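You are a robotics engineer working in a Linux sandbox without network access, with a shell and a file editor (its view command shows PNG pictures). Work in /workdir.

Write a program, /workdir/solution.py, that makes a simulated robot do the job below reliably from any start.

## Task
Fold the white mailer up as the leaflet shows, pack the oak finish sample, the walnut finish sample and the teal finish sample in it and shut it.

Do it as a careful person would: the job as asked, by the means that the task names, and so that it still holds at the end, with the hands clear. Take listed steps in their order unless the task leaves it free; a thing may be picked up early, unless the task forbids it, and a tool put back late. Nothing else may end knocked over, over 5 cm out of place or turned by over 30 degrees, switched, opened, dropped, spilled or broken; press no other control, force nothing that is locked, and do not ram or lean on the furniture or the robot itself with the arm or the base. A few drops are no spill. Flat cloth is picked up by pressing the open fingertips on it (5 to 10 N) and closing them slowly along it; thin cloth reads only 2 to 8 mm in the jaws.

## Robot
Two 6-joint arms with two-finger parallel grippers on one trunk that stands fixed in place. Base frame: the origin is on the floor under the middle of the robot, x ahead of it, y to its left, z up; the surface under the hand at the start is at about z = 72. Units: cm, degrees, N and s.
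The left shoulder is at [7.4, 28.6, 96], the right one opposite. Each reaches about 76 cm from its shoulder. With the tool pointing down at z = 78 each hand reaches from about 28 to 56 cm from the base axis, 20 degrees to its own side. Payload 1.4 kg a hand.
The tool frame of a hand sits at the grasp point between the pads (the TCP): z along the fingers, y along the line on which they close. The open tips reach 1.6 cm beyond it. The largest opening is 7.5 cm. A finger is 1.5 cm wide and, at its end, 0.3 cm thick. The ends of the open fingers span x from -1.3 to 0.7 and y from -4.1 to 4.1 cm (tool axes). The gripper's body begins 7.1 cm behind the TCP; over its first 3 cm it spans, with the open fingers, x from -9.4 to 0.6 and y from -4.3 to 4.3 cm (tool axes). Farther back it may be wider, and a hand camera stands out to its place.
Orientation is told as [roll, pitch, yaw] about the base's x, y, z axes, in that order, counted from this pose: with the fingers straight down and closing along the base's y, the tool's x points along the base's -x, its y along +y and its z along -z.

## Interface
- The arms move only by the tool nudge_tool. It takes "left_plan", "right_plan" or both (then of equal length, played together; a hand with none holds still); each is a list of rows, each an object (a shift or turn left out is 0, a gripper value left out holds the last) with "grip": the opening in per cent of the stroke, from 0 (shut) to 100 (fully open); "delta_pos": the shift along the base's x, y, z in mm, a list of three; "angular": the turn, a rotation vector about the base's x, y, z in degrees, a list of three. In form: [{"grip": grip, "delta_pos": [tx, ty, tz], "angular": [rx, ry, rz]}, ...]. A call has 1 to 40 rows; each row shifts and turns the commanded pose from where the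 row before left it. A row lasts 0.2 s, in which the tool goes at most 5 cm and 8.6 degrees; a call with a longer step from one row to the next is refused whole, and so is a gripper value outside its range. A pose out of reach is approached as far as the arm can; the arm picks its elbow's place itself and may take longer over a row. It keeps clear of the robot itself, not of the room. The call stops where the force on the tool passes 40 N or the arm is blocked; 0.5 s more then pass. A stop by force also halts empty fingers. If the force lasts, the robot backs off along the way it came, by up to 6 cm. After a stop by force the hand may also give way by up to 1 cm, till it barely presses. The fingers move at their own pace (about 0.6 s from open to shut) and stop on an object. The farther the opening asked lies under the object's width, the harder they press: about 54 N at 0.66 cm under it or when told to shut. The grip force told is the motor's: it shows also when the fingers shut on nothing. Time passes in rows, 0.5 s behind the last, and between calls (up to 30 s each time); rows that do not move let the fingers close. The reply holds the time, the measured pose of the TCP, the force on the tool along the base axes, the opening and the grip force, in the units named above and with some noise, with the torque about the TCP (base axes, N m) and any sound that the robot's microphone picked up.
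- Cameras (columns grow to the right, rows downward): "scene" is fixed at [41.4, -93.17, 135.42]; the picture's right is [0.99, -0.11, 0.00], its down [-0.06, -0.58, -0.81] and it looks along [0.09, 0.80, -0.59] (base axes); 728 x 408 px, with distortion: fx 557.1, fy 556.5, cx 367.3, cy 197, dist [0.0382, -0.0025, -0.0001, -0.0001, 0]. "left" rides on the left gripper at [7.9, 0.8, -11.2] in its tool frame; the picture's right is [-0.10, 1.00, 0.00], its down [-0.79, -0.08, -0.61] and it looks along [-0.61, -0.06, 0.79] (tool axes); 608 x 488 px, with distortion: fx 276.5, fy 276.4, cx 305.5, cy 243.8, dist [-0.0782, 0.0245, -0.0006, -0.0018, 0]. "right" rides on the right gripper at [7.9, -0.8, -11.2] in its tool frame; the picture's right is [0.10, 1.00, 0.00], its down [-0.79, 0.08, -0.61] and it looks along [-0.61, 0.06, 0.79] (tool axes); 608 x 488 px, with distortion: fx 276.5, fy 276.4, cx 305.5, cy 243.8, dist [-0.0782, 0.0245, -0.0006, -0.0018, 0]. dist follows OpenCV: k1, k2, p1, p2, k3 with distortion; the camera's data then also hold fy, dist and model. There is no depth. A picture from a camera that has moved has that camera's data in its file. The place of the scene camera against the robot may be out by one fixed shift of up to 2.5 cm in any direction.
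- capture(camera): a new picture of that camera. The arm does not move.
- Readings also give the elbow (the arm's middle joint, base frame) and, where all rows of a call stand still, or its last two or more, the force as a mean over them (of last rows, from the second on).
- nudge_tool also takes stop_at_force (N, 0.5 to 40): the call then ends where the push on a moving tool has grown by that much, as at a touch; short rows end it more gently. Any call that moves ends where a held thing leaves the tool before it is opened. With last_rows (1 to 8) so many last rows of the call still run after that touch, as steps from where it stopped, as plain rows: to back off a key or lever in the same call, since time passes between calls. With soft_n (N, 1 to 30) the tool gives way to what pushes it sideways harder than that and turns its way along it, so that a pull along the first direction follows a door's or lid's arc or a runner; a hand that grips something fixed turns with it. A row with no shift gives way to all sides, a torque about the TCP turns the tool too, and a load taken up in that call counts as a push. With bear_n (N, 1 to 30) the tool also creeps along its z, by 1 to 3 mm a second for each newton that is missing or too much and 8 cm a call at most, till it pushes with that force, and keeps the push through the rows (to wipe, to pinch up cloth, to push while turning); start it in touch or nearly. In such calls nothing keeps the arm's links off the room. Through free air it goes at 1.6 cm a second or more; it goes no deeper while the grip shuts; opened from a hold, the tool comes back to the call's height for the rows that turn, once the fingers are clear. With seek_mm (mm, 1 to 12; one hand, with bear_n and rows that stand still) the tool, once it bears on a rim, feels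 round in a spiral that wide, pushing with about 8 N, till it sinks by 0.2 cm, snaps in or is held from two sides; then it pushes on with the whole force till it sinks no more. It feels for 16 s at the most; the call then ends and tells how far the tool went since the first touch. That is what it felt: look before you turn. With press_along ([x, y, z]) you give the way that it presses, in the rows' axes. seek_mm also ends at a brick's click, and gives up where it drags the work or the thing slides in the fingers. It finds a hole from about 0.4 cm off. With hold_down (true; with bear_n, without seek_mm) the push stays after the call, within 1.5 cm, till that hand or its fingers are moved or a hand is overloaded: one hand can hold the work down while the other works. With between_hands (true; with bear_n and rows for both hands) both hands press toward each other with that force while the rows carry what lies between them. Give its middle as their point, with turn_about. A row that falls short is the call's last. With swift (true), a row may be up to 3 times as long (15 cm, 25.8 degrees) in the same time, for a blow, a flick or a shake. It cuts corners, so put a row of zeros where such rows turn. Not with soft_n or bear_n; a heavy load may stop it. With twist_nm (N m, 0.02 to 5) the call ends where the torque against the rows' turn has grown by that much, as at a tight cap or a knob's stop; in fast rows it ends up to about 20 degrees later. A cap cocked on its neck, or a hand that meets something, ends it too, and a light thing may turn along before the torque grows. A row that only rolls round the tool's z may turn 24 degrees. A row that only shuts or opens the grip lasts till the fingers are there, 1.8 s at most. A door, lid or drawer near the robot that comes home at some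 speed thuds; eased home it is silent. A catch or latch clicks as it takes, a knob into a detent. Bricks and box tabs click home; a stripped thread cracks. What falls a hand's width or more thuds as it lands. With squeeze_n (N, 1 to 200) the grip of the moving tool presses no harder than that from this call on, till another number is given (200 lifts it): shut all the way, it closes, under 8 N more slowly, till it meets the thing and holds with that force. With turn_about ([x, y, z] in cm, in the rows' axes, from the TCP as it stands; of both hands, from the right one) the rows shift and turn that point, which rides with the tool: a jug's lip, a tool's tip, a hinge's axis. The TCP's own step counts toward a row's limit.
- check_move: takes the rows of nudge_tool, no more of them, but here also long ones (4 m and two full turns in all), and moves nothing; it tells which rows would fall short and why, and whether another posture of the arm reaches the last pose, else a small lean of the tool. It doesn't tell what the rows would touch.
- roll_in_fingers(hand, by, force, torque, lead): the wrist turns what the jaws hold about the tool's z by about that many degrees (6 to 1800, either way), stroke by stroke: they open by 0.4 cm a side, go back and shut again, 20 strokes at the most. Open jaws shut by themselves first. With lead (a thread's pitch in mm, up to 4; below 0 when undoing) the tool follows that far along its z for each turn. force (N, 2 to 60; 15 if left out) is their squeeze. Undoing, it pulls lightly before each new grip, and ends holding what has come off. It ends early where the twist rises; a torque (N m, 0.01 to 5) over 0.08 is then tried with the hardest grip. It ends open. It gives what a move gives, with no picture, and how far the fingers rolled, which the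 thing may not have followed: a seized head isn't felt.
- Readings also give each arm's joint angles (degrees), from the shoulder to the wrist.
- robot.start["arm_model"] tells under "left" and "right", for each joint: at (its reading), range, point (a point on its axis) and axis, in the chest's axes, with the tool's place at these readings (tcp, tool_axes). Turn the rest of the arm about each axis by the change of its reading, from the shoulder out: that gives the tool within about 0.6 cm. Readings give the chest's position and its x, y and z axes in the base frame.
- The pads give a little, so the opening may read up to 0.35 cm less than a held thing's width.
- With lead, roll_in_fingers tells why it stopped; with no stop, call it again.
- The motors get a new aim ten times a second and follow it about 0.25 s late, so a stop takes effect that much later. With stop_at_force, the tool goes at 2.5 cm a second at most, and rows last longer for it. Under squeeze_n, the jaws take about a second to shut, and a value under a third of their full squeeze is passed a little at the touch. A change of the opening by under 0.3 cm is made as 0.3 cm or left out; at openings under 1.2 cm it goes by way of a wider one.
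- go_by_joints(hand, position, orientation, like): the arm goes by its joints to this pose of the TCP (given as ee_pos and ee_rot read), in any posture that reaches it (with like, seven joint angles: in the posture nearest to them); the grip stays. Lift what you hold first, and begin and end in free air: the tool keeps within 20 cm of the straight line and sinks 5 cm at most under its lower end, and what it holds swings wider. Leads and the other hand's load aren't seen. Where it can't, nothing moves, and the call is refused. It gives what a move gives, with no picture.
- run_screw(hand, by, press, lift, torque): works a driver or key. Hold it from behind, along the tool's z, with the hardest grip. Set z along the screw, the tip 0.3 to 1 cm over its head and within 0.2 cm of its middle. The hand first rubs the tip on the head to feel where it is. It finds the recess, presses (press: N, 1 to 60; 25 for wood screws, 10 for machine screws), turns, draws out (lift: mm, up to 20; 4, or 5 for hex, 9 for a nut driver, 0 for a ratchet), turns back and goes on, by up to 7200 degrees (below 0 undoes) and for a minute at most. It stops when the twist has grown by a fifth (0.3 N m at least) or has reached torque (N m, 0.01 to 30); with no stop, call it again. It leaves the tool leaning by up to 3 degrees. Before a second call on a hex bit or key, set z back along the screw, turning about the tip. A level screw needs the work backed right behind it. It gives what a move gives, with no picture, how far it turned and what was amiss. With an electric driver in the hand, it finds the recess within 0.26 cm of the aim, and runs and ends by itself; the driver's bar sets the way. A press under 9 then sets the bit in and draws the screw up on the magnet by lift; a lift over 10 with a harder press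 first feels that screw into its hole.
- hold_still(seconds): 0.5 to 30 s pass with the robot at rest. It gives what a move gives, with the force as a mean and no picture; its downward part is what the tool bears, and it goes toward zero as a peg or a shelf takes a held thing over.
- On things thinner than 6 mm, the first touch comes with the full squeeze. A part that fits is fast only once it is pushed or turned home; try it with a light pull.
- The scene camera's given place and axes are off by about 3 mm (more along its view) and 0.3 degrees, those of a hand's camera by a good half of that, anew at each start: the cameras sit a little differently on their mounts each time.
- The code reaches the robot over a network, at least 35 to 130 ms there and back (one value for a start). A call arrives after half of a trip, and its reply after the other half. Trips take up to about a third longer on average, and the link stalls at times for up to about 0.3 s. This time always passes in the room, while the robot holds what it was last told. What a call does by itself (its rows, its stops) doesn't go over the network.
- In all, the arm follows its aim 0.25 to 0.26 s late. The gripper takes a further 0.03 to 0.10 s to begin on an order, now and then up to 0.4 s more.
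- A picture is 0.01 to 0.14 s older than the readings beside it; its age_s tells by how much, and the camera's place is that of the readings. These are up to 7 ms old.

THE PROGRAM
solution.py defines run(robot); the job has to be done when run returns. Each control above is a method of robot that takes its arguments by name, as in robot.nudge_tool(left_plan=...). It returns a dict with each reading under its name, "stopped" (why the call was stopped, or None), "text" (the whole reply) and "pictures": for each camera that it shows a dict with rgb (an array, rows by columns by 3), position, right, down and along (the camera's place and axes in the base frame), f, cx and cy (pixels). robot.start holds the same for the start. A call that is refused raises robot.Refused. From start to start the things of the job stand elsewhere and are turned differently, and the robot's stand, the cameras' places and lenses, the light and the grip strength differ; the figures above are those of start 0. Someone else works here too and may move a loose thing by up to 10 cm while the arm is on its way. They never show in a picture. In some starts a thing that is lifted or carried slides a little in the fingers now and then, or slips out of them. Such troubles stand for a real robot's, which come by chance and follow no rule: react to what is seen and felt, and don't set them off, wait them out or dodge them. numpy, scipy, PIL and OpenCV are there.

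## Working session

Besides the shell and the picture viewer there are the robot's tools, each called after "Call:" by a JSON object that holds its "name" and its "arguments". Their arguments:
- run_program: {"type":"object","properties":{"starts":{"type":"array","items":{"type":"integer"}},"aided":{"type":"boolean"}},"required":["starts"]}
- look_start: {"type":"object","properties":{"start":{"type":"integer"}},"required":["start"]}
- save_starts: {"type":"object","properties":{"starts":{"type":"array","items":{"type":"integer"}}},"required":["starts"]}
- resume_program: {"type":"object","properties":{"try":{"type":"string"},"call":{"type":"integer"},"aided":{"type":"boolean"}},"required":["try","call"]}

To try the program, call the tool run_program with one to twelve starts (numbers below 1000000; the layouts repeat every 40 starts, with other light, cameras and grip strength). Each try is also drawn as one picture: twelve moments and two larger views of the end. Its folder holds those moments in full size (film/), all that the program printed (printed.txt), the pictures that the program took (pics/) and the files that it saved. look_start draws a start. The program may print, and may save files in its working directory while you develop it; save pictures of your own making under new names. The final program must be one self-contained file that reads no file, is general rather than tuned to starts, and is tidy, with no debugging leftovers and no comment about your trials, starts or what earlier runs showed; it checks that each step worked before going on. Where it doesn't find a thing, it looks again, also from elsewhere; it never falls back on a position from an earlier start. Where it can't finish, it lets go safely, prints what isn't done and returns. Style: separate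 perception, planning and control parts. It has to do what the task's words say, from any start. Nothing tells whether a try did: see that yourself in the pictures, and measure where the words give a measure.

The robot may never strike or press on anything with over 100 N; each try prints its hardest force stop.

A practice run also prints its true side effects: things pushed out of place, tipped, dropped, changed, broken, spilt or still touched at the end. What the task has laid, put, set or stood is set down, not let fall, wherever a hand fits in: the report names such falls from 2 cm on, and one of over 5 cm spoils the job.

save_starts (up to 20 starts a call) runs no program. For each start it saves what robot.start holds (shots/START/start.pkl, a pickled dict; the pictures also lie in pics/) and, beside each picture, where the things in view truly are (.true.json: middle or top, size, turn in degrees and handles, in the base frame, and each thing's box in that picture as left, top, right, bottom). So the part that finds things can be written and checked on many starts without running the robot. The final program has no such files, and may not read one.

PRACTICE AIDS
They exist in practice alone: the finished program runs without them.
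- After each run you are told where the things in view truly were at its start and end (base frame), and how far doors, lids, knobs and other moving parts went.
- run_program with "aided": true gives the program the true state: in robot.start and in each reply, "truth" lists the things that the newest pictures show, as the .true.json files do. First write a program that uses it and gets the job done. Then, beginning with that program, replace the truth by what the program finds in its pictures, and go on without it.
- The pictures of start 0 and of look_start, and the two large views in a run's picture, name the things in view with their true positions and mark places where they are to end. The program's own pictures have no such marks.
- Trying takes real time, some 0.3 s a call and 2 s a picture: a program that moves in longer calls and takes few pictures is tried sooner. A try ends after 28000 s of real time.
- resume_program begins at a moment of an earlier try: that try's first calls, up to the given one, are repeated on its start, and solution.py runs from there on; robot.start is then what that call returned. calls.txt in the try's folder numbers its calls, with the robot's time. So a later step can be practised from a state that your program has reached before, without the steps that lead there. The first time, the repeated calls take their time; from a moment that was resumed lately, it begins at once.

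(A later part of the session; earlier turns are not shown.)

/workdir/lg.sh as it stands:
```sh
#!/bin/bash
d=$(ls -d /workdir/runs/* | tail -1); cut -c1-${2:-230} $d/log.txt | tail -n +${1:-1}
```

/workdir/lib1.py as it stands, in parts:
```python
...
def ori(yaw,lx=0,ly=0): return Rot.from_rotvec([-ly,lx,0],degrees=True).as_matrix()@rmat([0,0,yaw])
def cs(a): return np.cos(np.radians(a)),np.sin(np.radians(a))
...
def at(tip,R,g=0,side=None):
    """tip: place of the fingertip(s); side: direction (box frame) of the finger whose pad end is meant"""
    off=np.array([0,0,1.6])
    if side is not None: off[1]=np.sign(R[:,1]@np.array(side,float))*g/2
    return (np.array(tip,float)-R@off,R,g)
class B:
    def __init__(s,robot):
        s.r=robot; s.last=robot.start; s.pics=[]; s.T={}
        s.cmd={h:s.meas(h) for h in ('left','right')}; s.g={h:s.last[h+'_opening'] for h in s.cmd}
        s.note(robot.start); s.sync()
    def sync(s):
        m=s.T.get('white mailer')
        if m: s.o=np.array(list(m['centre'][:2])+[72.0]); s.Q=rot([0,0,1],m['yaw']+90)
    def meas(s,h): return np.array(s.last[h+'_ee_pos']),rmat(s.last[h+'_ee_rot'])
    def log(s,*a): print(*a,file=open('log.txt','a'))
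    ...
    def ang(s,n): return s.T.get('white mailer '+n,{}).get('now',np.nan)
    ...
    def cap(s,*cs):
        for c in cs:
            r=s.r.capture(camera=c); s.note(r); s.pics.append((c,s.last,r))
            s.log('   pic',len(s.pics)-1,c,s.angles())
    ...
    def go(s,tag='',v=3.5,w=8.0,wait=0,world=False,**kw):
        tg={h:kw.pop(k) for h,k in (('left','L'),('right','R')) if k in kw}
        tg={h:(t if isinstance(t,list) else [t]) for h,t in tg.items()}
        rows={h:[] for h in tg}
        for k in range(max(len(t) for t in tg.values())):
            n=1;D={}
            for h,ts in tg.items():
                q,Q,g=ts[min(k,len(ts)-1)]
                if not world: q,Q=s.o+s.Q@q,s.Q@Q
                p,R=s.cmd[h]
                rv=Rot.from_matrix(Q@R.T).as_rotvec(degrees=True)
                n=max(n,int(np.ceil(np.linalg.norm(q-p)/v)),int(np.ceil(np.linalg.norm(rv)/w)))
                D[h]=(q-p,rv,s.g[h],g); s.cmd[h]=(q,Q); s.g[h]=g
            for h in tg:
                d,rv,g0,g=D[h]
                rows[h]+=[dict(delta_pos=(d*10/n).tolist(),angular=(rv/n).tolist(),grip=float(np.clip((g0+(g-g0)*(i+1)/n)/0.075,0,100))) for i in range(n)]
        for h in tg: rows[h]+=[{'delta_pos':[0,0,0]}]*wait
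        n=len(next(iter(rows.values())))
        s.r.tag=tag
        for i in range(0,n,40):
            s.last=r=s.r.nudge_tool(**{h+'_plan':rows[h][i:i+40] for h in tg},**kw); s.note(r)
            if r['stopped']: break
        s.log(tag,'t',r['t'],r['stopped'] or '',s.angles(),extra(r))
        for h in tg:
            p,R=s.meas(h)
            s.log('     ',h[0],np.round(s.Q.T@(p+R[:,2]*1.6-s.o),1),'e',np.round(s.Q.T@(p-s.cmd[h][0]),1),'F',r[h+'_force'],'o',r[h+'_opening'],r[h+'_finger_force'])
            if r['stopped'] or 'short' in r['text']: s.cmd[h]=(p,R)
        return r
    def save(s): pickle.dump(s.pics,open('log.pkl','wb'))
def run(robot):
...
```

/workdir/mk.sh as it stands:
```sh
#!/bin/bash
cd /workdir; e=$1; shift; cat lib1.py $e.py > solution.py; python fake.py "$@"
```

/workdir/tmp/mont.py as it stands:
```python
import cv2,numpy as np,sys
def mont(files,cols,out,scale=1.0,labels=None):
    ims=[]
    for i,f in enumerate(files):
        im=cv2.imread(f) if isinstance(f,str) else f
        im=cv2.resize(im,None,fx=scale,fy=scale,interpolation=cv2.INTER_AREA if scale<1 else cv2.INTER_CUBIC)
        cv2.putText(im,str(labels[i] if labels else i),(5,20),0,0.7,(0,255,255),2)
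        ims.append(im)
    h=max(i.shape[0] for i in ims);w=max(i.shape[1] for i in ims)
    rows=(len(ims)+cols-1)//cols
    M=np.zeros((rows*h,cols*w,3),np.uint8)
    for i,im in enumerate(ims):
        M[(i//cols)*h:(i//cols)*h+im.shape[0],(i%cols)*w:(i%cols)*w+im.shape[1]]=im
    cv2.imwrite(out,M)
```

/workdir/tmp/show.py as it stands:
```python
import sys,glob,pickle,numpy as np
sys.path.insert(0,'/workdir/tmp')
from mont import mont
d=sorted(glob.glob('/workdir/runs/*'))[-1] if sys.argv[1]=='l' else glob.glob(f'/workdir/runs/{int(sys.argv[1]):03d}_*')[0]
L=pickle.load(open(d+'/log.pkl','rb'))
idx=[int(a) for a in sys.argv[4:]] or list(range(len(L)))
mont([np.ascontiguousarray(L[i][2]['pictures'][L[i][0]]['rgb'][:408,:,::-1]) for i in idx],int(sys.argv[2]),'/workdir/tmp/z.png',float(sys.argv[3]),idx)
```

View /workdir/tmp/z.png

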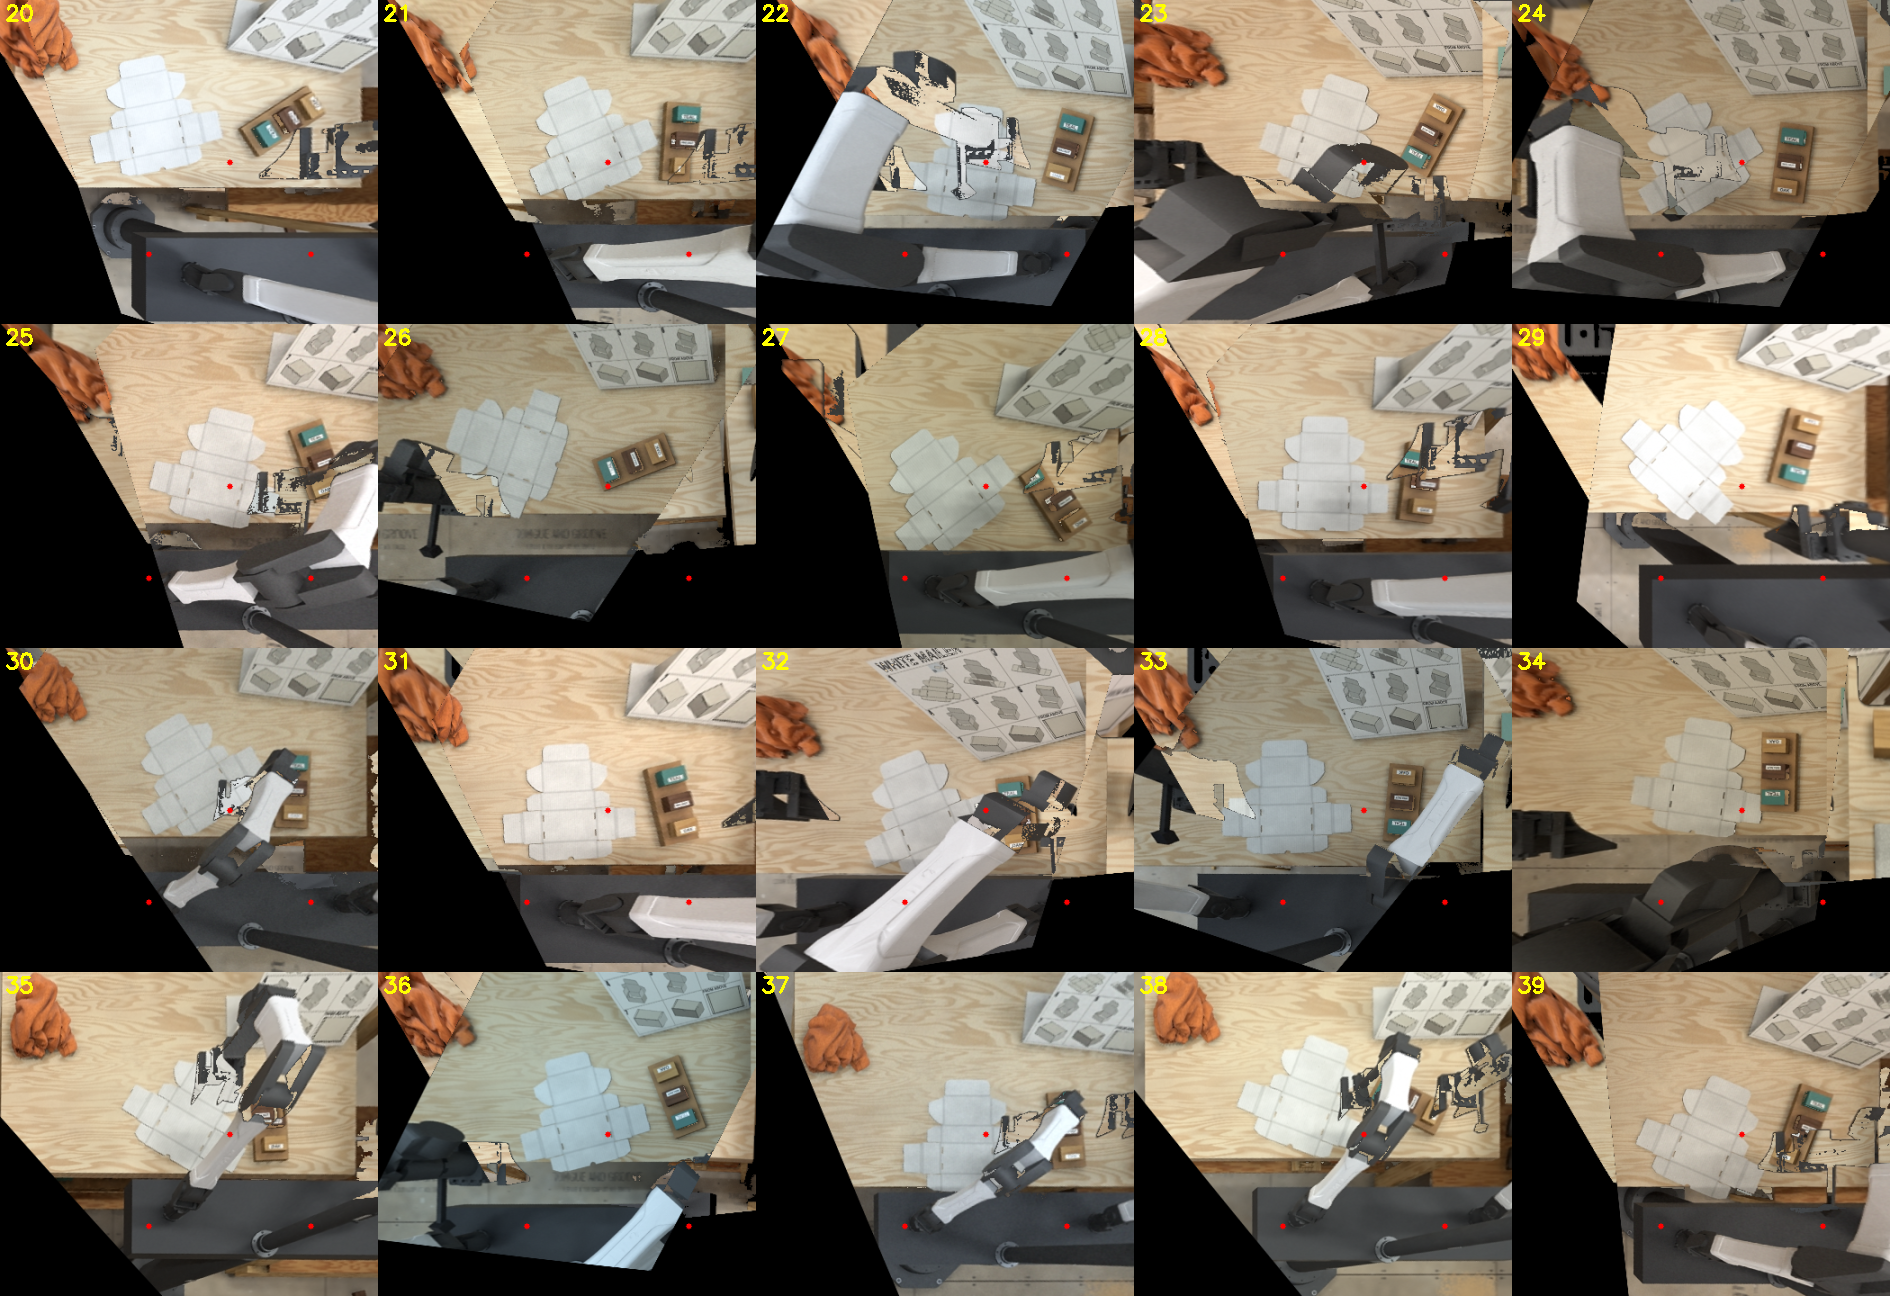

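```bash
cd /workdir; sed -i 's/^idx=.*/idx=[int(a) for a in sys.argv[4:] if int(a)<len(L)] or list(range(len(L)))/' tmp/show.py; sed -i '1a import os; os.system("rm -f /workdir/tmp/z.png")' tmp/show.py
sed -i "s/s.r=robot; s.last/s.fake=type(robot).__name__=='Fake'; s.r=robot; s.last/; s/        s.r.tag=tag/        if s.fake: s.r.tag=tag/" lib1.py
cat > e3.py <<'E'
def main(b):
    Y=[0,1,0]
    HR=ori(45,0,-20)
    b.go('park',L=at([0,24,15],ori(0)))
    b.go('hold',R=[at([0,-3,6],HR),at([0,-3,-5],HR)])
    b.cap('scene','left')
    V=dict(o0=(ori(20,0,0),0),o7=(ori(0,0,7),0),o14=(ori(0,0,14),0),om7=(ori(0,0,-7),0),p8=(ori(0,0,8),7.5),p15=(ori(0,0,15),7.5),b0=(ori(90,0,0),0),b10=(ori(90,0,10),0),bm10=(ori(90,0,-10),0))
    V['o0']=(ori(0),0)
    for name,(P,g) in V.items():
        if b.fake or 1:
            for over,zz,v in [(1.5,-0.3,3),(2.8,-0.3,3),(2.8,-0.3,0.4)]:
                b.sync(); e=23.44+(0.25 if name[0]=='o' else 0.65 if name[0]=='b' else 0)
                A=lambda y,z:at([0,y,z],P,g,Y)
                b.go('down',L=[A(e+1,2.5),A(e+1,zz)])
                z0=b.meas('left')[0][2]-b.cmd['left'][0][2]
                b.go('push',L=A(e-over,zz),v=1)
                y0=(b.Q.T@(b.meas('left')[0]-b.cmd['left'][0]))[1]
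                b.go('rise',L=A(e-over,0.9),v=v)
                z1=b.meas('left')[0][2]-b.cmd['left'][0][2]+0.9
                a=[b.ang('left '+n) for n in('outer wall','wall top','inner wall')]
                h=6.5*cs(a[0])[1]+0.67*cs(a[0]+a[1])[1]+6.44*cs(sum(a))[1]
                b.go('back',L=[A(e+1,0.9),A(e+1,2.5)])
                b.log('RES',name,over,v,'z0 %.2f y0 %.2f z1 %.2f lift %.2f'%(z0+zz,y0-over,z1,h),'rest',[b.ang('left '+n) for n in('outer wall','wall top','inner wall')],b.T['white mailer']['centre'])
E
./mk.sh e3 21
```

```text
!! push ik0.6 arms 6.3 cam rail plat 9.3 rail low 7.7 root l[  6  26 138  22  99 118] lim0
!! rise ik0.6 arms 6.4 cam rail plat 10.0 rail low 8.6 root l[  6  24 137  24  99 118] lim0
!! push ik1.5 arms 5.4 cam rail plat 9.3 rail low 7.7 root l[  9  27 136  23  98 118] lim0
!! rise ik1.5 arms 5.5 cam rail plat 10.7 rail low 8.6 root l[  9  25 136  25  98 118] lim0
!! back ik0.2 arms 6.9 cam rail plat 8.9 rail low 8.6 root l[  1  18 140  26  99 115] lim0
!! push ik1.5 arms 5.4 cam rail plat 9.3 rail low 7.7 root l[  9  27 136  23  98 118] lim0
!! rise ik1.5 arms 5.4 cam rail plat 10.6 rail low 7.7 root l[  9  25 136  25  98 118] lim0
!! back ik0.2 arms 6.9 cam rail plat 8.9 rail low 8.6 root l[  1  18 140  26  99 115] lim0
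time 130
```

```bash
cd /workdir; sed -i 's/ori(90,0,/ori(80,0,/g' e3.py; ./mk.sh e3 21
```

```text
time 130
```

Call:
{"name": "run_program", "arguments": {"starts": [21], "aided": true}}

```text
start 21: the program ran to its end; ended at 126 s after 112 calls; force stops 1, the hardest at 40 N; side effects: sample mailer is still touched; picture: runs/014_start21/film.png
truly, at the start (base frame, cm): white mailer middle [40.7, 5.3, 72.1], turned -67.0 degrees; oak finish sample middle [36.9, -24.5, 74.2], turned -94.0 degrees; white mailer inside top [41.0, 5.5, 72.3], turned -67.0 degrees; walnut finish sample middle [45.8, -25.0, 74.2], turned -94.0 degrees; teal finish sample middle [54.8, -25.6, 74.2], turned -94.0 degrees; white mailer front wall middle [32.5, 1.8, 72.1], turned to 0.0 degrees (shut 90.0, open 0.0); white mailer left front ear middle [27.9, 12.9, 72.1], turned to -0.0 degrees (shut 90.0, open 0.0); sample board middle [45.8, -25.0, 72.7], turned -94.0 degrees; white mailer right front ear middle [37.3, -9.2, 72.1], turned to -0.0 degrees (shut 90.0, open 0.0); white mailer left outer wall middle [35.5, 17.3, 72.1], turned to -0.0 degrees (shut 90.0, open 0.0); white mailer right inner wall middle [48.6, -13.3, 72.1], turned to 0.0 degrees (shut 90.0, open 0.0); white mailer left wall top middle [34.1, 20.6, 72.1], turned to 0.0 degrees (shut 90.0, open 0.0); white mailer right wall top middle [47.2, -10.0, 72.1], turned to 0.0 degrees (shut 90.0, open 0.0); white mailer right outer wall middle [45.8, -6.7, 72.1], turned to -0.0 degrees (shut 90.0, open 0.0); white mailer left inner wall middle [32.7, 23.9, 72.1], turned to 0.0 degrees (shut 90.0, open 0.0); white mailer back wall middle [48.9, 8.8, 72.1], turned to -0.0 degrees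 (shut 90.0, open 0.0)
truly, at the end (base frame, cm): white mailer middle [44.7, 2.0, 72.1], turned -56.0 degrees; white mailer inside top [45.1, 2.3, 72.3], turned -56.0 degrees; walnut finish sample middle [46.0, -25.5, 74.2], turned -95.0 degrees; teal finish sample middle [54.9, -26.2, 74.2], turned -95.0 degrees; white mailer left inner wall middle [33.6, 18.9, 72.4], turned to 0.7 degrees (shut 90.0, open 0.0); white mailer front wall middle [37.3, -2.9, 72.2], turned to 0.0 degrees (shut 90.0, open 0.0); white mailer left wall top middle [35.5, 15.9, 72.2], turned to 0.7 degrees (shut 90.0, open 0.0); white mailer back wall middle [52.2, 7.0, 72.1], turned to -0.0 degrees (shut 90.0, open 0.0); white mailer left outer wall middle [37.5, 12.9, 72.2], turned to 0.7 degrees (shut 90.0, open 0.0); white mailer left front ear middle [30.8, 7.2, 72.2], turned to 0.0 degrees (shut 90.0, open 0.0); white mailer right outer wall middle [52.0, -8.9, 72.2], turned to 0.0 degrees (shut 90.0, open 0.0); white mailer right front ear middle [44.1, -12.8, 72.2], turned to 0.0 degrees (shut 90.0, open 0.0); white mailer left back ear middle [45.4, 16.9, 72.2], turned to 0.0 degrees (shut 90.0, open 0.0); white mailer right back ear middle [58.7, -3.1, 72.2], turned to 0.0 degrees (shut 90.0, open 0.0); white mailer lid middle [59.4, 11.8, 72.1], turned to 0.0 degrees (shut 90.0, open 0.0); white mailer right inner wall middle [55.9, -14.8, 72.2], turned to 0.0 degrees (shut 90.0, open 0.0)
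truly, parts that move: white mailer front wall turns from 90 (shut) to 0 (open) degrees: 0 at the start, 0 to 0 on the way, 0 at the end; white mailer left front ear turns from 90 (shut) to 0 (open) degrees: -0 at the start, -0 to -0 on the way, 0 at the end; white mailer right front ear turns from 90 (shut) to 0 (open) degrees: -0 at the start, -0 to -0 on the way, 0 at the end; white mailer left outer wall turns from 90 (shut) to 0 (open) degrees: -0 at the start, -0 to 2.6 on the way, 0.7 at the end; white mailer right inner wall turns from 90 (shut) to 0 (open) degrees: 0 at the start, 0 to 0 on the way, 0 at the end; white mailer left wall top turns from 90 (shut) to 0 (open) degrees: 0 at the start, 0 to 3 on the way, 0.7 at the end; white mailer right wall top turns from 90 (shut) to 0 (open) degrees: 0 at the start, 0 to 0 on the way, -0 at the end; white mailer right outer wall turns from 90 (shut) to 0 (open) degrees: -0 at the start, -0 to -0 on the way, 0 at the end
```

```bash
cd /workdir; ./lg.sh | grep RES; ./lg.sh | sed -n 1,26p
```

```text
RES o0 1.5 3 z0 0.01 y0 0.28 z1 0.57 lift 0.44 rest [0.6, 0.5, 0.4] [40.7, 5.3, 72.1]
RES o0 2.8 3 z0 -0.03 y0 -0.26 z1 0.56 lift 0.71 rest [0.4, 1.1, 1.2] [40.7, 5.3, 72.1]
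RES o0 2.8 0.4 z0 0.01 y0 -0.27 z1 0.58 lift 0.86 rest [0.4, 1.1, 1.1] [40.7, 5.3, 72.1]
RES o7 1.5 3 z0 -0.03 y0 0.34 z1 0.46 lift 0.65 rest [0.4, 1.1, 1.2] [40.7, 5.3, 72.1]
RES o7 2.8 3 z0 -0.02 y0 -0.11 z1 0.27 lift 0.58 rest [0.6, 1.2, 1.2] [40.7, 5.3, 72.1]
RES o7 2.8 0.4 z0 -0.02 y0 -0.31 z1 0.44 lift 0.79 rest [0.4, 1.0, 1.1] [40.7, 5.3, 72.1]
RES o14 1.5 3 z0 0.03 y0 0.79 z1 0.66 lift 0.27 rest [0.1, 1.0, 1.1] [40.7, 5.3, 72.1]
RES o14 2.8 3 z0 -0.00 y0 0.82 z1 0.28 lift 0.33 rest [0.2, 1.1, 1.1] [40.7, 5.2, 72.1]
RES o14 2.8 0.4 z0 0.01 y0 0.72 z1 0.21 lift 0.40 rest [0.4, 1.1, 1.1] [40.8, 5.1, 72.1]
RES om7 1.5 3 z0 0.08 y0 0.22 z1 0.76 lift 0.97 rest [0.3, 1.1, 1.2] [40.8, 5.1, 72.1]
RES om7 2.8 3 z0 0.07 y0 -0.07 z1 0.86 lift 1.04 rest [0.5, 0.9, 1.0] [40.8, 5.1, 72.1]
RES om7 2.8 0.4 z0 0.05 y0 -0.09 z1 0.80 lift 0.98 rest [0.4, 1.0, 1.1] [40.8, 5.1, 72.1]
RES p8 1.5 3 z0 0.01 y0 0.27 z1 0.36 lift 0.79 rest [0.4, 1.0, 1.1] [40.8, 5.1, 72.1]
RES p8 2.8 3 z0 0.00 y0 -0.30 z1 0.05 lift 0.65 rest [0.4, 1.0, 1.1] [40.8, 5.1, 72.1]
RES p8 2.8 0.4 z0 -0.30 y0 -1.12 z1 0.21 lift 0.53 rest [0.5, 0.8, 0.9] [41.2, 4.2, 72.2]
RES p15 1.5 3 z0 0.01 y0 -0.35 z1 0.43 lift 0.84 rest [0.3, 1.1, 0.9] [41.1, 4.1, 72.2]
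RES p15 2.8 3 z0 -0.02 y0 -0.22 z1 0.03 lift 0.55 rest [0.4, 1.1, 0.9] [42.3, 3.1, 72.2]
RES p15 2.8 0.4 z0 0.02 y0 -0.92 z1 0.30 lift 0.68 rest [0.5, 1.0, 0.9] [44.6, 2.1, 72.2]
RES b0 1.5 3 z0 -0.18 y0 -1.50 z1 0.90 lift 0.34 rest [0.5, 1.0, 0.9] [44.6, 2.1, 72.2]
RES b0 2.8 3 z0 -0.30 y0 -2.80 z1 0.90 lift 0.34 rest [0.5, 1.0, 0.9] [44.6, 2.1, 72.2]
RES b0 2.8 0.4 z0 -0.30 y0 -2.80 z1 0.90 lift 0.34 rest [0.5, 1.0, 0.9] [44.6, 2.1, 72.2]
RES b10 1.5 3 z0 -0.23 y0 -1.50 z1 0.90 lift 0.19 rest [0.7, 0.7, 0.7] [44.7, 2.0, 72.1]
RES b10 2.8 3 z0 0.30 y0 -2.80 z1 0.90 lift 0.33 rest [0.7, 0.7, 0.7] [44.7, 2.0, 72.2]
RES b10 2.8 0.4 z0 -0.22 y0 -2.80 z1 0.90 lift 0.33 rest [0.7, 0.7, 0.7] [44.7, 2.0, 72.2]
RES bm10 1.5 3 z0 -0.30 y0 -1.50 z1 0.90 lift 0.33 rest [0.7, 0.7, 0.7] [44.7, 2.0, 72.2]
RES bm10 2.8 3 z0 -0.30 y0 -2.80 z1 0.90 lift 0.33 rest [0.7, 0.7, 0.7] [44.7, 2.0, 72.2]
RES bm10 2.8 0.4 z0 -0.30 y0 -2.80 z1 0.90 lift 0.33 rest [0.7, 0.7, 0.7] [44.7, 2.0, 72.1]
park t 2.2  M[40.7, 5.3, 72.1],-67.0,t0  
      l [ 0.2 24.2 15.4] e [0.2 0.2 0.4] F [0.2, 0.3, 1.0] o 0.0 45.0
hold t 5.7  M[40.7, 5.3, 72.1],-67.0,t0  
      r [ 0.2 -3.   0.3] e [ 0.2 -0.   5.2] F [-2.6, -5.1, 18.3] o 0.0 40.4
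   pic 0 scene M[40.7, 5.3, 72.1],-67.0,t0 
   pic 1 left M[40.7, 5.3, 72.1],-67.0,t0 
down t 7.6  M[40.7, 5.3, 72.1],-67.0,t0  
      l [ 0.1 24.8  0. ] e [0.1 0.1 0.3] F [-0.1, 0.1, 8.6] o 0.0 44.9
push t 8.8  M[40.7, 5.3, 72.1],-67.0,t0  
      l [-0.  24.1  0.1] e [-0.   1.8  0.4] F [-1.0, 3.8, 4.4] o 0.0 45.1
rise t 9.7  M[40.7, 5.3, 72.1],-67.0,t0 low=1 lwt=0 
      l [-0.2 23.5  0.6] e [-0.1  1.3 -0.3] F [-1.0, 2.2, 0.4] o 0.0 44.6
back t 10.7  M[40.7, 5.3, 72.1],-67.0,t0 low=1 lwt=0 
      l [ 0.1 24.8  2.3] e [ 0.1  0.1 -0.2] F [-0.3, -0.6, -0.7] o 0.0 45.1
RES o0 1.5 3 z0 0.01 y0 0.28 z1 0.57 lift 0.44 rest [0.6, 0.5, 0.4] [40.7, 5.3, 72.1]
down t 11.8  M[40.7, 5.3, 72.1],-67.0,t0 low=1 lwt=0 
      l [ 0.4 24.9 -0. ] e [0.4 0.2 0.3] F [-0.3, 0.9, 11.6] o 0.0 45.2
push t 13.2  M[40.7, 5.3, 72.1],-67.0,t0 low=1 lwt=0 
      l [ 0.2 23.6  0. ] e [0.2 2.5 0.3] F [-2.3, 6.2, 5.0] o 0.0 45.3
rise t 14.0  M[40.7, 5.3, 72.1],-67.0,t0 liw=2 low=1 lwt=2 
      l [ 0.1 23.5  0.6] e [ 0.1  2.5 -0.3] F [-0.2, 5.4, -1.3] o 0.0 44.7
back t 15.3  M[40.7, 5.3, 72.1],-67.0,t0 liw=1 lwt=1 
      l [ 0.1 24.7  2.6] e [0.1 0.  0.1] F [0.3, -0.1, -0.3] o 0.0 45.5
RES o0 2.8 3 z0 -0.03 y0 -0.26 z1 0.56 lift 0.71 rest [0.4, 1.1, 1.2] [40.7, 5.3, 72.1]
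down t 16.3  M[40.7, 5.3, 72.1],-67.0,t0 liw=1 lwt=1 
      l [-0.  24.8  0. ] e [-0.   0.1  0.3] F [-0.3, 0.8, 8.6] o 0.0 45.4
```

```bash
cd /workdir
cat >> lib1.py <<'E'
def lift(b,H,hinge,n,L,P,name,tries=3):
    """n: horizontal unit vector from the hinge to the free edge; hinge: point on the hinge line"""
    h='left' if H=='L' else 'right'; n=np.array(n,float); Z=np.array([0,0,1.])
    A=lambda r,z:at(np.array(hinge,float)+n*r+Z*z,P)
    for k in range(tries):
        b.go('down',**{H:[A(L+1.3,3),A(L+1.3,-0.7)]})
        z=b.meas(h)[0][2]-b.cmd[h][0][2]-0.7
        b.go('push',**{H:[A(L+1.3,z-0.15),A(L-2,z-0.15)]},v=1.2)
        b.go('rise',**{H:[A(L-2,z+1.3),A(L-2.4,z+2.6)]})
        if b.fake or sum(b.ang(m) for m in name)>8: return True
        b.go('back',**{H:A(L+1.3,3)})
E
cat > e4.py <<'E'
def main(b):
    HL=ori(0,5,30)
    b.go('park',R=at([-13,-10,12],ori(100,7,-15)))
    b.go('hold',L=[at([3,5,6],HL),at([3,5,-5],HL)])
    b.cap('scene');b.sync()
    lift(b,'R',[-5.65,3,0],[-1,0,0],6.48,ori(90,7,-10),['front wall'])
    P=ori(90,-10,-25)
    b.go('f90',R=[at([-8.8,3,4],ori(90,5,-12)),at([-7,2,5],ori(90,0,-15)),at([-5.65,0,4.5],P)],v=2)
    b.go('rel',R=at([-10,-3,4],P))
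    P=ori(90,-20,-25)
    for a in (110,130,150,165,180):
        c,s=cs(a)
        b.go('f%d'%a,R=[at([-5.65,-4,4],P),at([-5.65-4.5*c,-4,0.2+4.5*s],P)],v=2)
        b.cap('right')
        b.go('rel',R=[at([-5.65,-4,4],P),at([-9,-4,3],P)])
    b.cap('right','scene')
E
./mk.sh e4 21
```

```text
!! park ik0.0 arms 0.0 m5 m4 plat 15.1 rail low 19.2 root r[ 37  24 104  56  74 -87] lim18
!! hold ik0.0 arms 1.0 root m5 plat 13.4 cam low 4.6 rail l[ 13  46 110  10  63  39] lim21
!! down ik0.0 arms 0.6 cam rail plat 6.7 rail low 7.3 root r[ 57  48  93  38  78 -56] lim36
!! push ik0.0 arms 0.0 cam rail plat 6.7 rail low 7.3 root r[ 54  54  83  44  78 -59] lim44
!! rise ik0.0 arms 0.0 cam rail plat 9.6 rail low 7.9 root r[ 54  52  81  48  78 -59] lim40
!! f90 ik0.0 arms 0.0 cam rail plat 10.3 rail low 10.3 root r[ 45  36 106  18  71 -64] lim40
time 27
```

Call:
{"name": "run_program", "arguments": {"starts": [21], "aided": true}}

```text
start 21: the program ran to its end; ended at 39 s after 34 calls; force stops 0; side effects: sample mailer is still touched; picture: runs/015_start21/film.png
truly, at the start (base frame, cm): white mailer middle [40.7, 5.3, 72.1], turned -67.0 degrees; oak finish sample middle [36.9, -24.5, 74.2], turned -94.0 degrees; white mailer inside top [41.0, 5.5, 72.3], turned -67.0 degrees; walnut finish sample middle [45.8, -25.0, 74.2], turned -94.0 degrees; teal finish sample middle [54.8, -25.6, 74.2], turned -94.0 degrees; white mailer front wall middle [32.5, 1.8, 72.1], turned to 0.0 degrees (shut 90.0, open 0.0); white mailer left front ear middle [27.9, 12.9, 72.1], turned to -0.0 degrees (shut 90.0, open 0.0); sample board middle [45.8, -25.0, 72.7], turned -94.0 degrees; white mailer right front ear middle [37.3, -9.2, 72.1], turned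 to -0.0 degrees (shut 90.0, open 0.0); white mailer left outer wall middle [35.5, 17.3, 72.1], turned to -0.0 degrees (shut 90.0, open 0.0); white mailer right inner wall middle [48.6, -13.3, 72.1], turned to 0.0 degrees (shut 90.0, open 0.0); white mailer left wall top middle [34.1, 20.6, 72.1], turned to 0.0 degrees (shut 90.0, open 0.0); white mailer right wall top middle [47.2, -10.0, 72.1], turned to 0.0 degrees (shut 90.0, open 0.0); white mailer right outer wall middle [45.8, -6.7, 72.1], turned to -0.0 degrees (shut 90.0, open 0.0); white mailer left inner wall middle [32.7, 23.9, 72.1], turned to 0.0 degrees (shut 90.0, open 0.0); white mailer back wall middle [48.9, 8.8, 72.1], turned to -0.0 degrees (shut 90.0, open 0.0)
truly, at the end (base frame, cm): white mailer middle [42.5, 4.0, 72.1], turned -68.0 degrees; oak finish sample middle [36.9, -24.8, 74.2], turned -94.0 degrees; white mailer inside top [42.9, 4.1, 72.3], turned -68.0 degrees; walnut finish sample middle [45.9, -25.4, 74.2], turned -94.0 degrees; teal finish sample middle [54.9, -26.0, 74.2], turned -94.0 degrees; white mailer front wall middle [34.3, 0.6, 72.2], turned to 1.3 degrees (shut 90.0, open 0.0); white mailer right front ear middle [38.9, -10.5, 72.2], turned to 0.0 degrees (shut 90.0, open 0.0); white mailer back wall middle [50.7, 7.4, 72.2], turned to 0.0 degrees (shut 90.0, open 0.0); white mailer left back ear middle [46.0, 18.4, 72.2], turned to 0.1 degrees (shut 90.0, open 0.0); white mailer left outer wall middle [37.5, 16.1, 72.2], turned to 0.1 degrees (shut 90.0, open 0.0); white mailer left wall top middle [36.2, 19.4, 72.2], turned to -0.0 degrees (shut 90.0, open 0.0); white mailer right outer wall middle [47.5, -8.2, 72.2], turned to 0.2 degrees (shut 90.0, open 0.0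); white mailer left front ear middle [29.8, 11.7, 72.2], turned to 0.0 degrees (shut 90.0, open 0.0); white mailer left inner wall middle [34.8, 22.7, 72.2], turned to -0.0 degrees (shut 90.0, open 0.0); white mailer left lid wing middle [54.6, 20.9, 72.2], turned to 0.0 degrees (shut 90.0, open 0.0); white mailer lid middle [58.8, 10.7, 72.2], turned to -0.0 degrees (shut 90.0, open 0.0)
truly, parts that move: white mailer front wall turns from 90 (shut) to 0 (open) degrees: 0 at the start, 0 to 1.3 on the way, 1.3 at the end; white mailer left front ear turns from 90 (shut) to 0 (open) degrees: -0 at the start, -0 to -0 on the way, 0 at the end; white mailer right front ear turns from 90 (shut) to 0 (open) degrees: -0 at the start, -0 to -0 on the way, 0 at the end; white mailer left outer wall turns from 90 (shut) to 0 (open) degrees: -0 at the start, -0 to 0.1 on the way, 0.1 at the end; white mailer right inner wall turns from 90 (shut) to 0 (open) degrees: 0 at the start, 0 to 0 on the way, 0 at the end; white mailer left wall top turns from 90 (shut) to 0 (open) degrees: 0 at the start, 0 to 0 on the way, -0 at the end; white mailer right wall top turns from 90 (shut) to 0 (open) degrees: 0 at the start, 0 to 0.2 on the way, 0.2 at the end; white mailer right outer wall turns from 90 (shut) to 0 (open) degrees: -0 at the start, -0 to 0.2 on the way, 0.2 at the end
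```

```bash
cd /workdir; ./lg.sh | sed 's/M\[.*\],//' ; python tmp/show.py l 3 0.7 1 3 4 5 6 7
```

```text
park t 3.4  -67.0,t0  right hand out of reach, approached as far as the arm can: row 14 (row 14: the arm would meet the other arm; short by 0.8 cm and 6.0 degrees)
      r [-14.1 -12.3  13.9] e [-1.2 -2.3  2. ] F [-0.4, 0.9, -0.4] o 1.01 0.1
hold t 6.2  -68.0,t0  
      l [ 4.3  3.1 -0. ] e [ 1.4 -1.7  4.8] F [-5.1, 9.0, 20.7] o 0.0 43.3
   pic 0 scene -68.0,t0 
down t 8.6  -68.0,t0  
      r [-13.1   3.2   0.3] e [0.3 0.2 1. ] F [0.4, 0.0, 6.2] o 0.0 44.9
push t 10.1  -68.0,t0  
      r [-11.9   2.7   0.2] e [-1.6 -0.3  0.1] F [-3.3, -2.0, 0.2] o 0.0 45.2
rise t 11.1  -68.0,t0 fw=1 
      r [-9.8  3.1  2.6] e [-0.1  0.1 -0.2] F [-0.9, -1.1, 0.4] o 0.0 44.9
back t 12.2  -68.0,t0 fw=1 
      r [-13.4   3.3   2.7] e [ 0.1  0.3 -0.3] F [0.3, 1.8, 0.0] o 0.0 44.6
down t 13.4  -68.0,t0 fw=1 
      r [-13.1   3.4   0.3] e [0.3 0.4 1. ] F [0.2, 0.7, 7.4] o 0.0 45.5
push t 14.8  -68.0,t0 fw=1 
      r [-11.9   3.    0.2] e [-1.7  0.1  0.1] F [-3.4, -1.9, 1.5] o 0.0 45.3
rise t 15.8  -68.0,t0 fw=1 
      r [-9.9  3.4  2.4] e [-0.2  0.4 -0.5] F [-0.1, -0.3, -0.3] o 0.0 45.4
back t 16.9  -68.0,t0 fw=1 
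      r [-13.3   3.3   2.8] e [ 0.1  0.2 -0.2] F [1.4, 1.3, -0.8] o 0.0 45.5
down t 18.1  -68.0,t0 fw=1 
      r [-13.2   3.5   0.2] e [0.2 0.4 0.9] F [-0.3, 0.1, 8.1] o 0.0 45.3
push t 19.6  -68.0,t0 fw=1 
      r [-11.8   3.    0.2] e [-1.6 -0.   0.1] F [-3.6, -3.0, 1.2] o 0.0 45.3
rise t 20.6  -68.0,t0 fw=1 
      r [-9.9  3.3  2.7] e [-0.2  0.3 -0.1] F [0.7, 0.2, -0.5] o 0.0 45.1
back t 21.6  -68.0,t0 fw=1 
      r [-13.6   3.1   2.8] e [-0.1  0.1 -0.2] F [1.5, 1.4, -0.8] o 0.0 45.1
f90 t 23.7  -68.0,t0 fw=1 
      r [-5.5  0.3  4.3] e [ 0.1  0.3 -0.2] F [1.5, 0.6, -0.3] o 0.0 44.9
rel t 24.7  -68.0,t0 fw=1 
      r [-10.1  -2.8   3.8] e [-0.1  0.2 -0.2] F [0.8, 1.0, -1.4] o 0.0 44.8
f110 t 26.1  -68.0,t0 fw=1 
      r [-4.2 -3.6  4.3] e [-0.1  0.4 -0.1] F [-0.6, -0.4, 0.8] o 0.0 45.2
   pic 1 right -68.0,t0 fw=1
rel t 27.3  -68.0,t0 fw=1 
      r [-9.  -4.   2.7] e [ 0.  -0.  -0.3] F [1.7, 0.8, -1.5] o 0.0 45.3
f130 t 28.7  -68.0,t0 fw=1 
      r [-2.6 -3.9  3.8] e [0.2 0.1 0.2] F [0.4, 0.1, 0.1] o 0.0 45.3
   pic 2 right -68.0,t0 fw=1
rel t 29.9  -68.0,t0 fw=1 
      r [-9.2 -4.   2.9] e [-0.2 -0.  -0.1] F [2.0, 0.7, -0.8] o 0.0 45.5
f150 t 31.5  -68.0,t0 fw=1 
      r [-1.8 -3.6  2.4] e [-0.1  0.4 -0. ] F [-1.7, -1.0, 1.0] o 0.0 45.6
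   pic 3 right -68.0,t0 fw=1
rel t 32.9  -68.0,t0 fw=1 
      r [-9.  -4.   2.5] e [ 0.   0.  -0.5] F [1.3, 0.4, -0.5] o 0.0 45.0
f165 t 34.6  -68.0,t0 fw=1 
      r [-1.3 -3.8  1.5] e [0.  0.2 0.1] F [-1.6, -0.4, 1.0] o 0.0 44.9
   pic 4 right -68.0,t0 fw=1
rel t 35.9  -68.0,t0 fw=1 
      r [-9.  -3.9  2.5] e [-0.   0.1 -0.5] F [0.5, 0.8, -1.0] o 0.0 45.0
f180 t 37.6  -68.0,t0 fw=1 
      r [-1.4 -3.8  1.2] e [-0.2  0.2  1. ] F [-4.4, -2.9, 8.9] o 0.0 44.9
   pic 5 right -68.0,t0 fw=1
rel t 38.9  -68.0,t0 fw=1 
      r [-8.7 -3.8  2.5] e [ 0.3  0.2 -0.5] F [1.4, 0.8, -1.5] o 0.0 45.3
   pic 6 right -68.0,t0 fw=1
   pic 7 scene -68.0,t0 fw=1
```

```bash
cd /workdir; python - <<'E'
s=open('lib1.py').read()
s=s.replace("s.pics=[]; s.T={}","s.pics=[]; s.rec=[]; s.T={}")
s=s.replace("        s.log(tag,'t'","        s.rec.append((tag,dict(s.cmd),r))\n        s.log(tag,'t'")
s=s.replace("pickle.dump(s.pics,open('log.pkl','wb'))","pickle.dump(s.pics,open('log.pkl','wb'));pickle.dump(s.rec,open('rec.pkl','wb'))")
open('lib1.py','w').write(s)
E
cat > e5.py <<'E'
def main(b):
    X=[-1,0,0]
    HL=ori(-100,0,0)
    b.go('park',R=at([-14,-16,12],ori(70,0,-15)),L=at([5,5,12],ori(-20,10,10)))
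    HL=ori(-60,12,5)
    b.go('hold',L=[at([4.5,4,6],HL),at([4.5,4,0],HL)])
    for z in (-1.5,-3,-5): b.go('hold',L=at([4.5,4,z],HL))
    b.cap('scene')
    V=dict(p8=(ori(90,-8,0),7.5),p15=(ori(90,-15,0),7.5),o0=(ori(90,0,0),0),o7=(ori(90,-7,0),0),om7=(ori(90,7,0),0),p8y=(ori(90,-8,-12),7.5))
    for name,(P,g) in V.items():
            for over,v in [(2.2,3),(2.2,0.3)]:
                b.sync(); e=12.13+(0.25 if name[0]=='o' else 0)
                A=lambda r,z:at([-r,-3,z],P,g,X)
                b.go('down',R=[A(e+1,2.5),A(e+1,-0.7)])
                z0=b.meas('right')[0][2]-b.cmd['right'][0][2]-0.7
                b.go('push',R=[A(e+1,z0-0.25),A(e-over,z0-0.25)],v=1.2)
                y0=(b.Q.T@(b.meas('right')[0]-b.cmd['right'][0]))[0]
                z1=b.meas('right')[0][2]-b.cmd['right'][0][2]-0.25
                b.go('rise',R=A(e-over,z0+1.0),v=v)
                z2=b.meas('right')[0][2]-b.cmd['right'][0][2]+1
                y1=(b.Q.T@(b.meas('right')[0]-b.cmd['right'][0]))[0]
                h=6.5*cs(b.ang('front wall'))[1]
                b.go('back',R=[A(e+1,z0+1),A(e+1,2.5)])
                b.log('RES',name,over,v,'z0 %.2f y0 %.2f z1 %.2f | y1 %.2f z2 %.2f lift %.2f'%(z0,y0+over,z1,y1+over,z2,h),'rest',b.ang('front wall'),b.T['white mailer']['centre'],b.T['white mailer']['yaw'])
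E
./mk.sh e5 21 | head -20
```

```text
time 64
```

Call:
{"name": "run_program", "arguments": {"starts": [21], "aided": true}}

```text
start 21: the program ran to its end; ended at 67 s after 54 calls; force stops 1, the hardest at 40 N; side effects: none; picture: runs/016_start21/film.png
truly, at the start (base frame, cm): white mailer middle [40.7, 5.3, 72.1], turned -67.0 degrees; oak finish sample middle [36.9, -24.5, 74.2], turned -94.0 degrees; white mailer inside top [41.0, 5.5, 72.3], turned -67.0 degrees; walnut finish sample middle [45.8, -25.0, 74.2], turned -94.0 degrees; teal finish sample middle [54.8, -25.6, 74.2], turned -94.0 degrees; white mailer front wall middle [32.5, 1.8, 72.1], turned to 0.0 degrees (shut 90.0, open 0.0); white mailer left front ear middle [27.9, 12.9, 72.1], turned to -0.0 degrees (shut 90.0, open 0.0); sample board middle [45.8, -25.0, 72.7], turned -94.0 degrees; white mailer right front ear middle [37.3, -9.2, 72.1], turned to -0.0 degrees (shut 90.0, open 0.0); white mailer left outer wall middle [35.5, 17.3, 72.1], turned to -0.0 degrees (shut 90.0, open 0.0); white mailer right inner wall middle [48.6, -13.3, 72.1], turned to 0.0 degrees (shut 90.0, open 0.0); white mailer left wall top middle [34.1, 20.6, 72.1], turned to 0.0 degrees (shut 90.0, open 0.0); white mailer right wall top middle [47.2, -10.0, 72.1], turned to 0.0 degrees (shut 90.0, open 0.0); white mailer right outer wall middle [45.8, -6.7, 72.1], turned to -0.0 degrees (shut 90.0, open 0.0); white mailer left inner wall middle [32.7, 23.9, 72.1], turned to 0.0 degrees (shut 90.0, open 0.0); white mailer back wall middle [48.9, 8.8, 72.1], turned to -0.0 degrees (shut 90.0, open 0.0)
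truly, at the end (base frame, cm): white mailer middle [43.2, 6.3, 72.2], turned -64.0 degrees; oak finish sample middle [36.9, -24.5, 74.2], turned -94.0 degrees; white mailer inside top [43.6, 6.4, 72.3], turned -64.0 degrees; walnut finish sample middle [45.8, -25.0, 74.2], turned -94.0 degrees; teal finish sample middle [54.8, -25.6, 74.2], turned -94.0 degrees; white mailer front wall middle [35.3, 2.3, 72.2], turned to 0.4 degrees (shut 90.0, open 0.0); white mailer back wall middle [51.2, 10.2, 72.2], turned to -0.0 degrees (shut 90.0, open 0.0); white mailer right front ear middle [40.7, -8.4, 72.2], turned to -0.0 degrees (shut 90.0, open 0.0); white mailer left outer wall middle [37.4, 18.0, 72.2], turned to 0.0 degrees (shut 90.0, open 0.0); white mailer left back ear middle [45.7, 20.9, 72.2], turned to 0.0 degrees (shut 90.0, open 0.0); white mailer left wall top middle [35.8, 21.2, 72.2], turned to 0.0 degrees (shut 90.0, open 0.0); white mailer left front ear middle [30.0, 13.1, 72.2], turned to -0.0 degrees (shut 90.0, open 0.0); white mailer right outer wall middle [49.0, -5.5, 72.2], turned to -0.0 degrees (shut 90.0, open 0.0); white mailer lid middle [59.0, 14.1, 72.2], turned to 0.0 degrees (shut 90.0, open 0.0); white mailer right back ear middle [56.4, -0.6, 72.2], turned to 0.0 degrees (shut 90.0, open 0.0); white mailer left inner wall middle [34.2, 24.4, 72.2], turned to 0.0 degrees (shut 90.0, open 0.0)
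truly, parts that move: white mailer front wall turns from 90 (shut) to 0 (open) degrees: 0 at the start, 0 to 2.6 on the way, 0.4 at the end; white mailer left front ear turns from 90 (shut) to 0 (open) degrees: -0 at the start, -0 to -0 on the way, -0 at the end; white mailer right front ear turns from 90 (shut) to 0 (open) degrees: -0 at the start, -0 to -0 on the way, -0 at the end; white mailer left outer wall turns from 90 (shut) to 0 (open) degrees: -0 at the start, -0 to -0 on the way, 0 at the end; white mailer right inner wall turns from 90 (shut) to 0 (open) degrees: 0 at the start, 0 to 0 on the way, 0 at the end; white mailer left wall top turns from 90 (shut) to 0 (open) degrees: 0 at the start, 0 to 0 on the way, 0 at the end; white mailer right wall top turns from 90 (shut) to 0 (open) degrees: 0 at the start, 0 to 0 on the way, 0 at the end; white mailer right outer wall turns from 90 (shut) to 0 (open) degrees: -0 at the start, -0 to -0 on the way, -0 at the end
```

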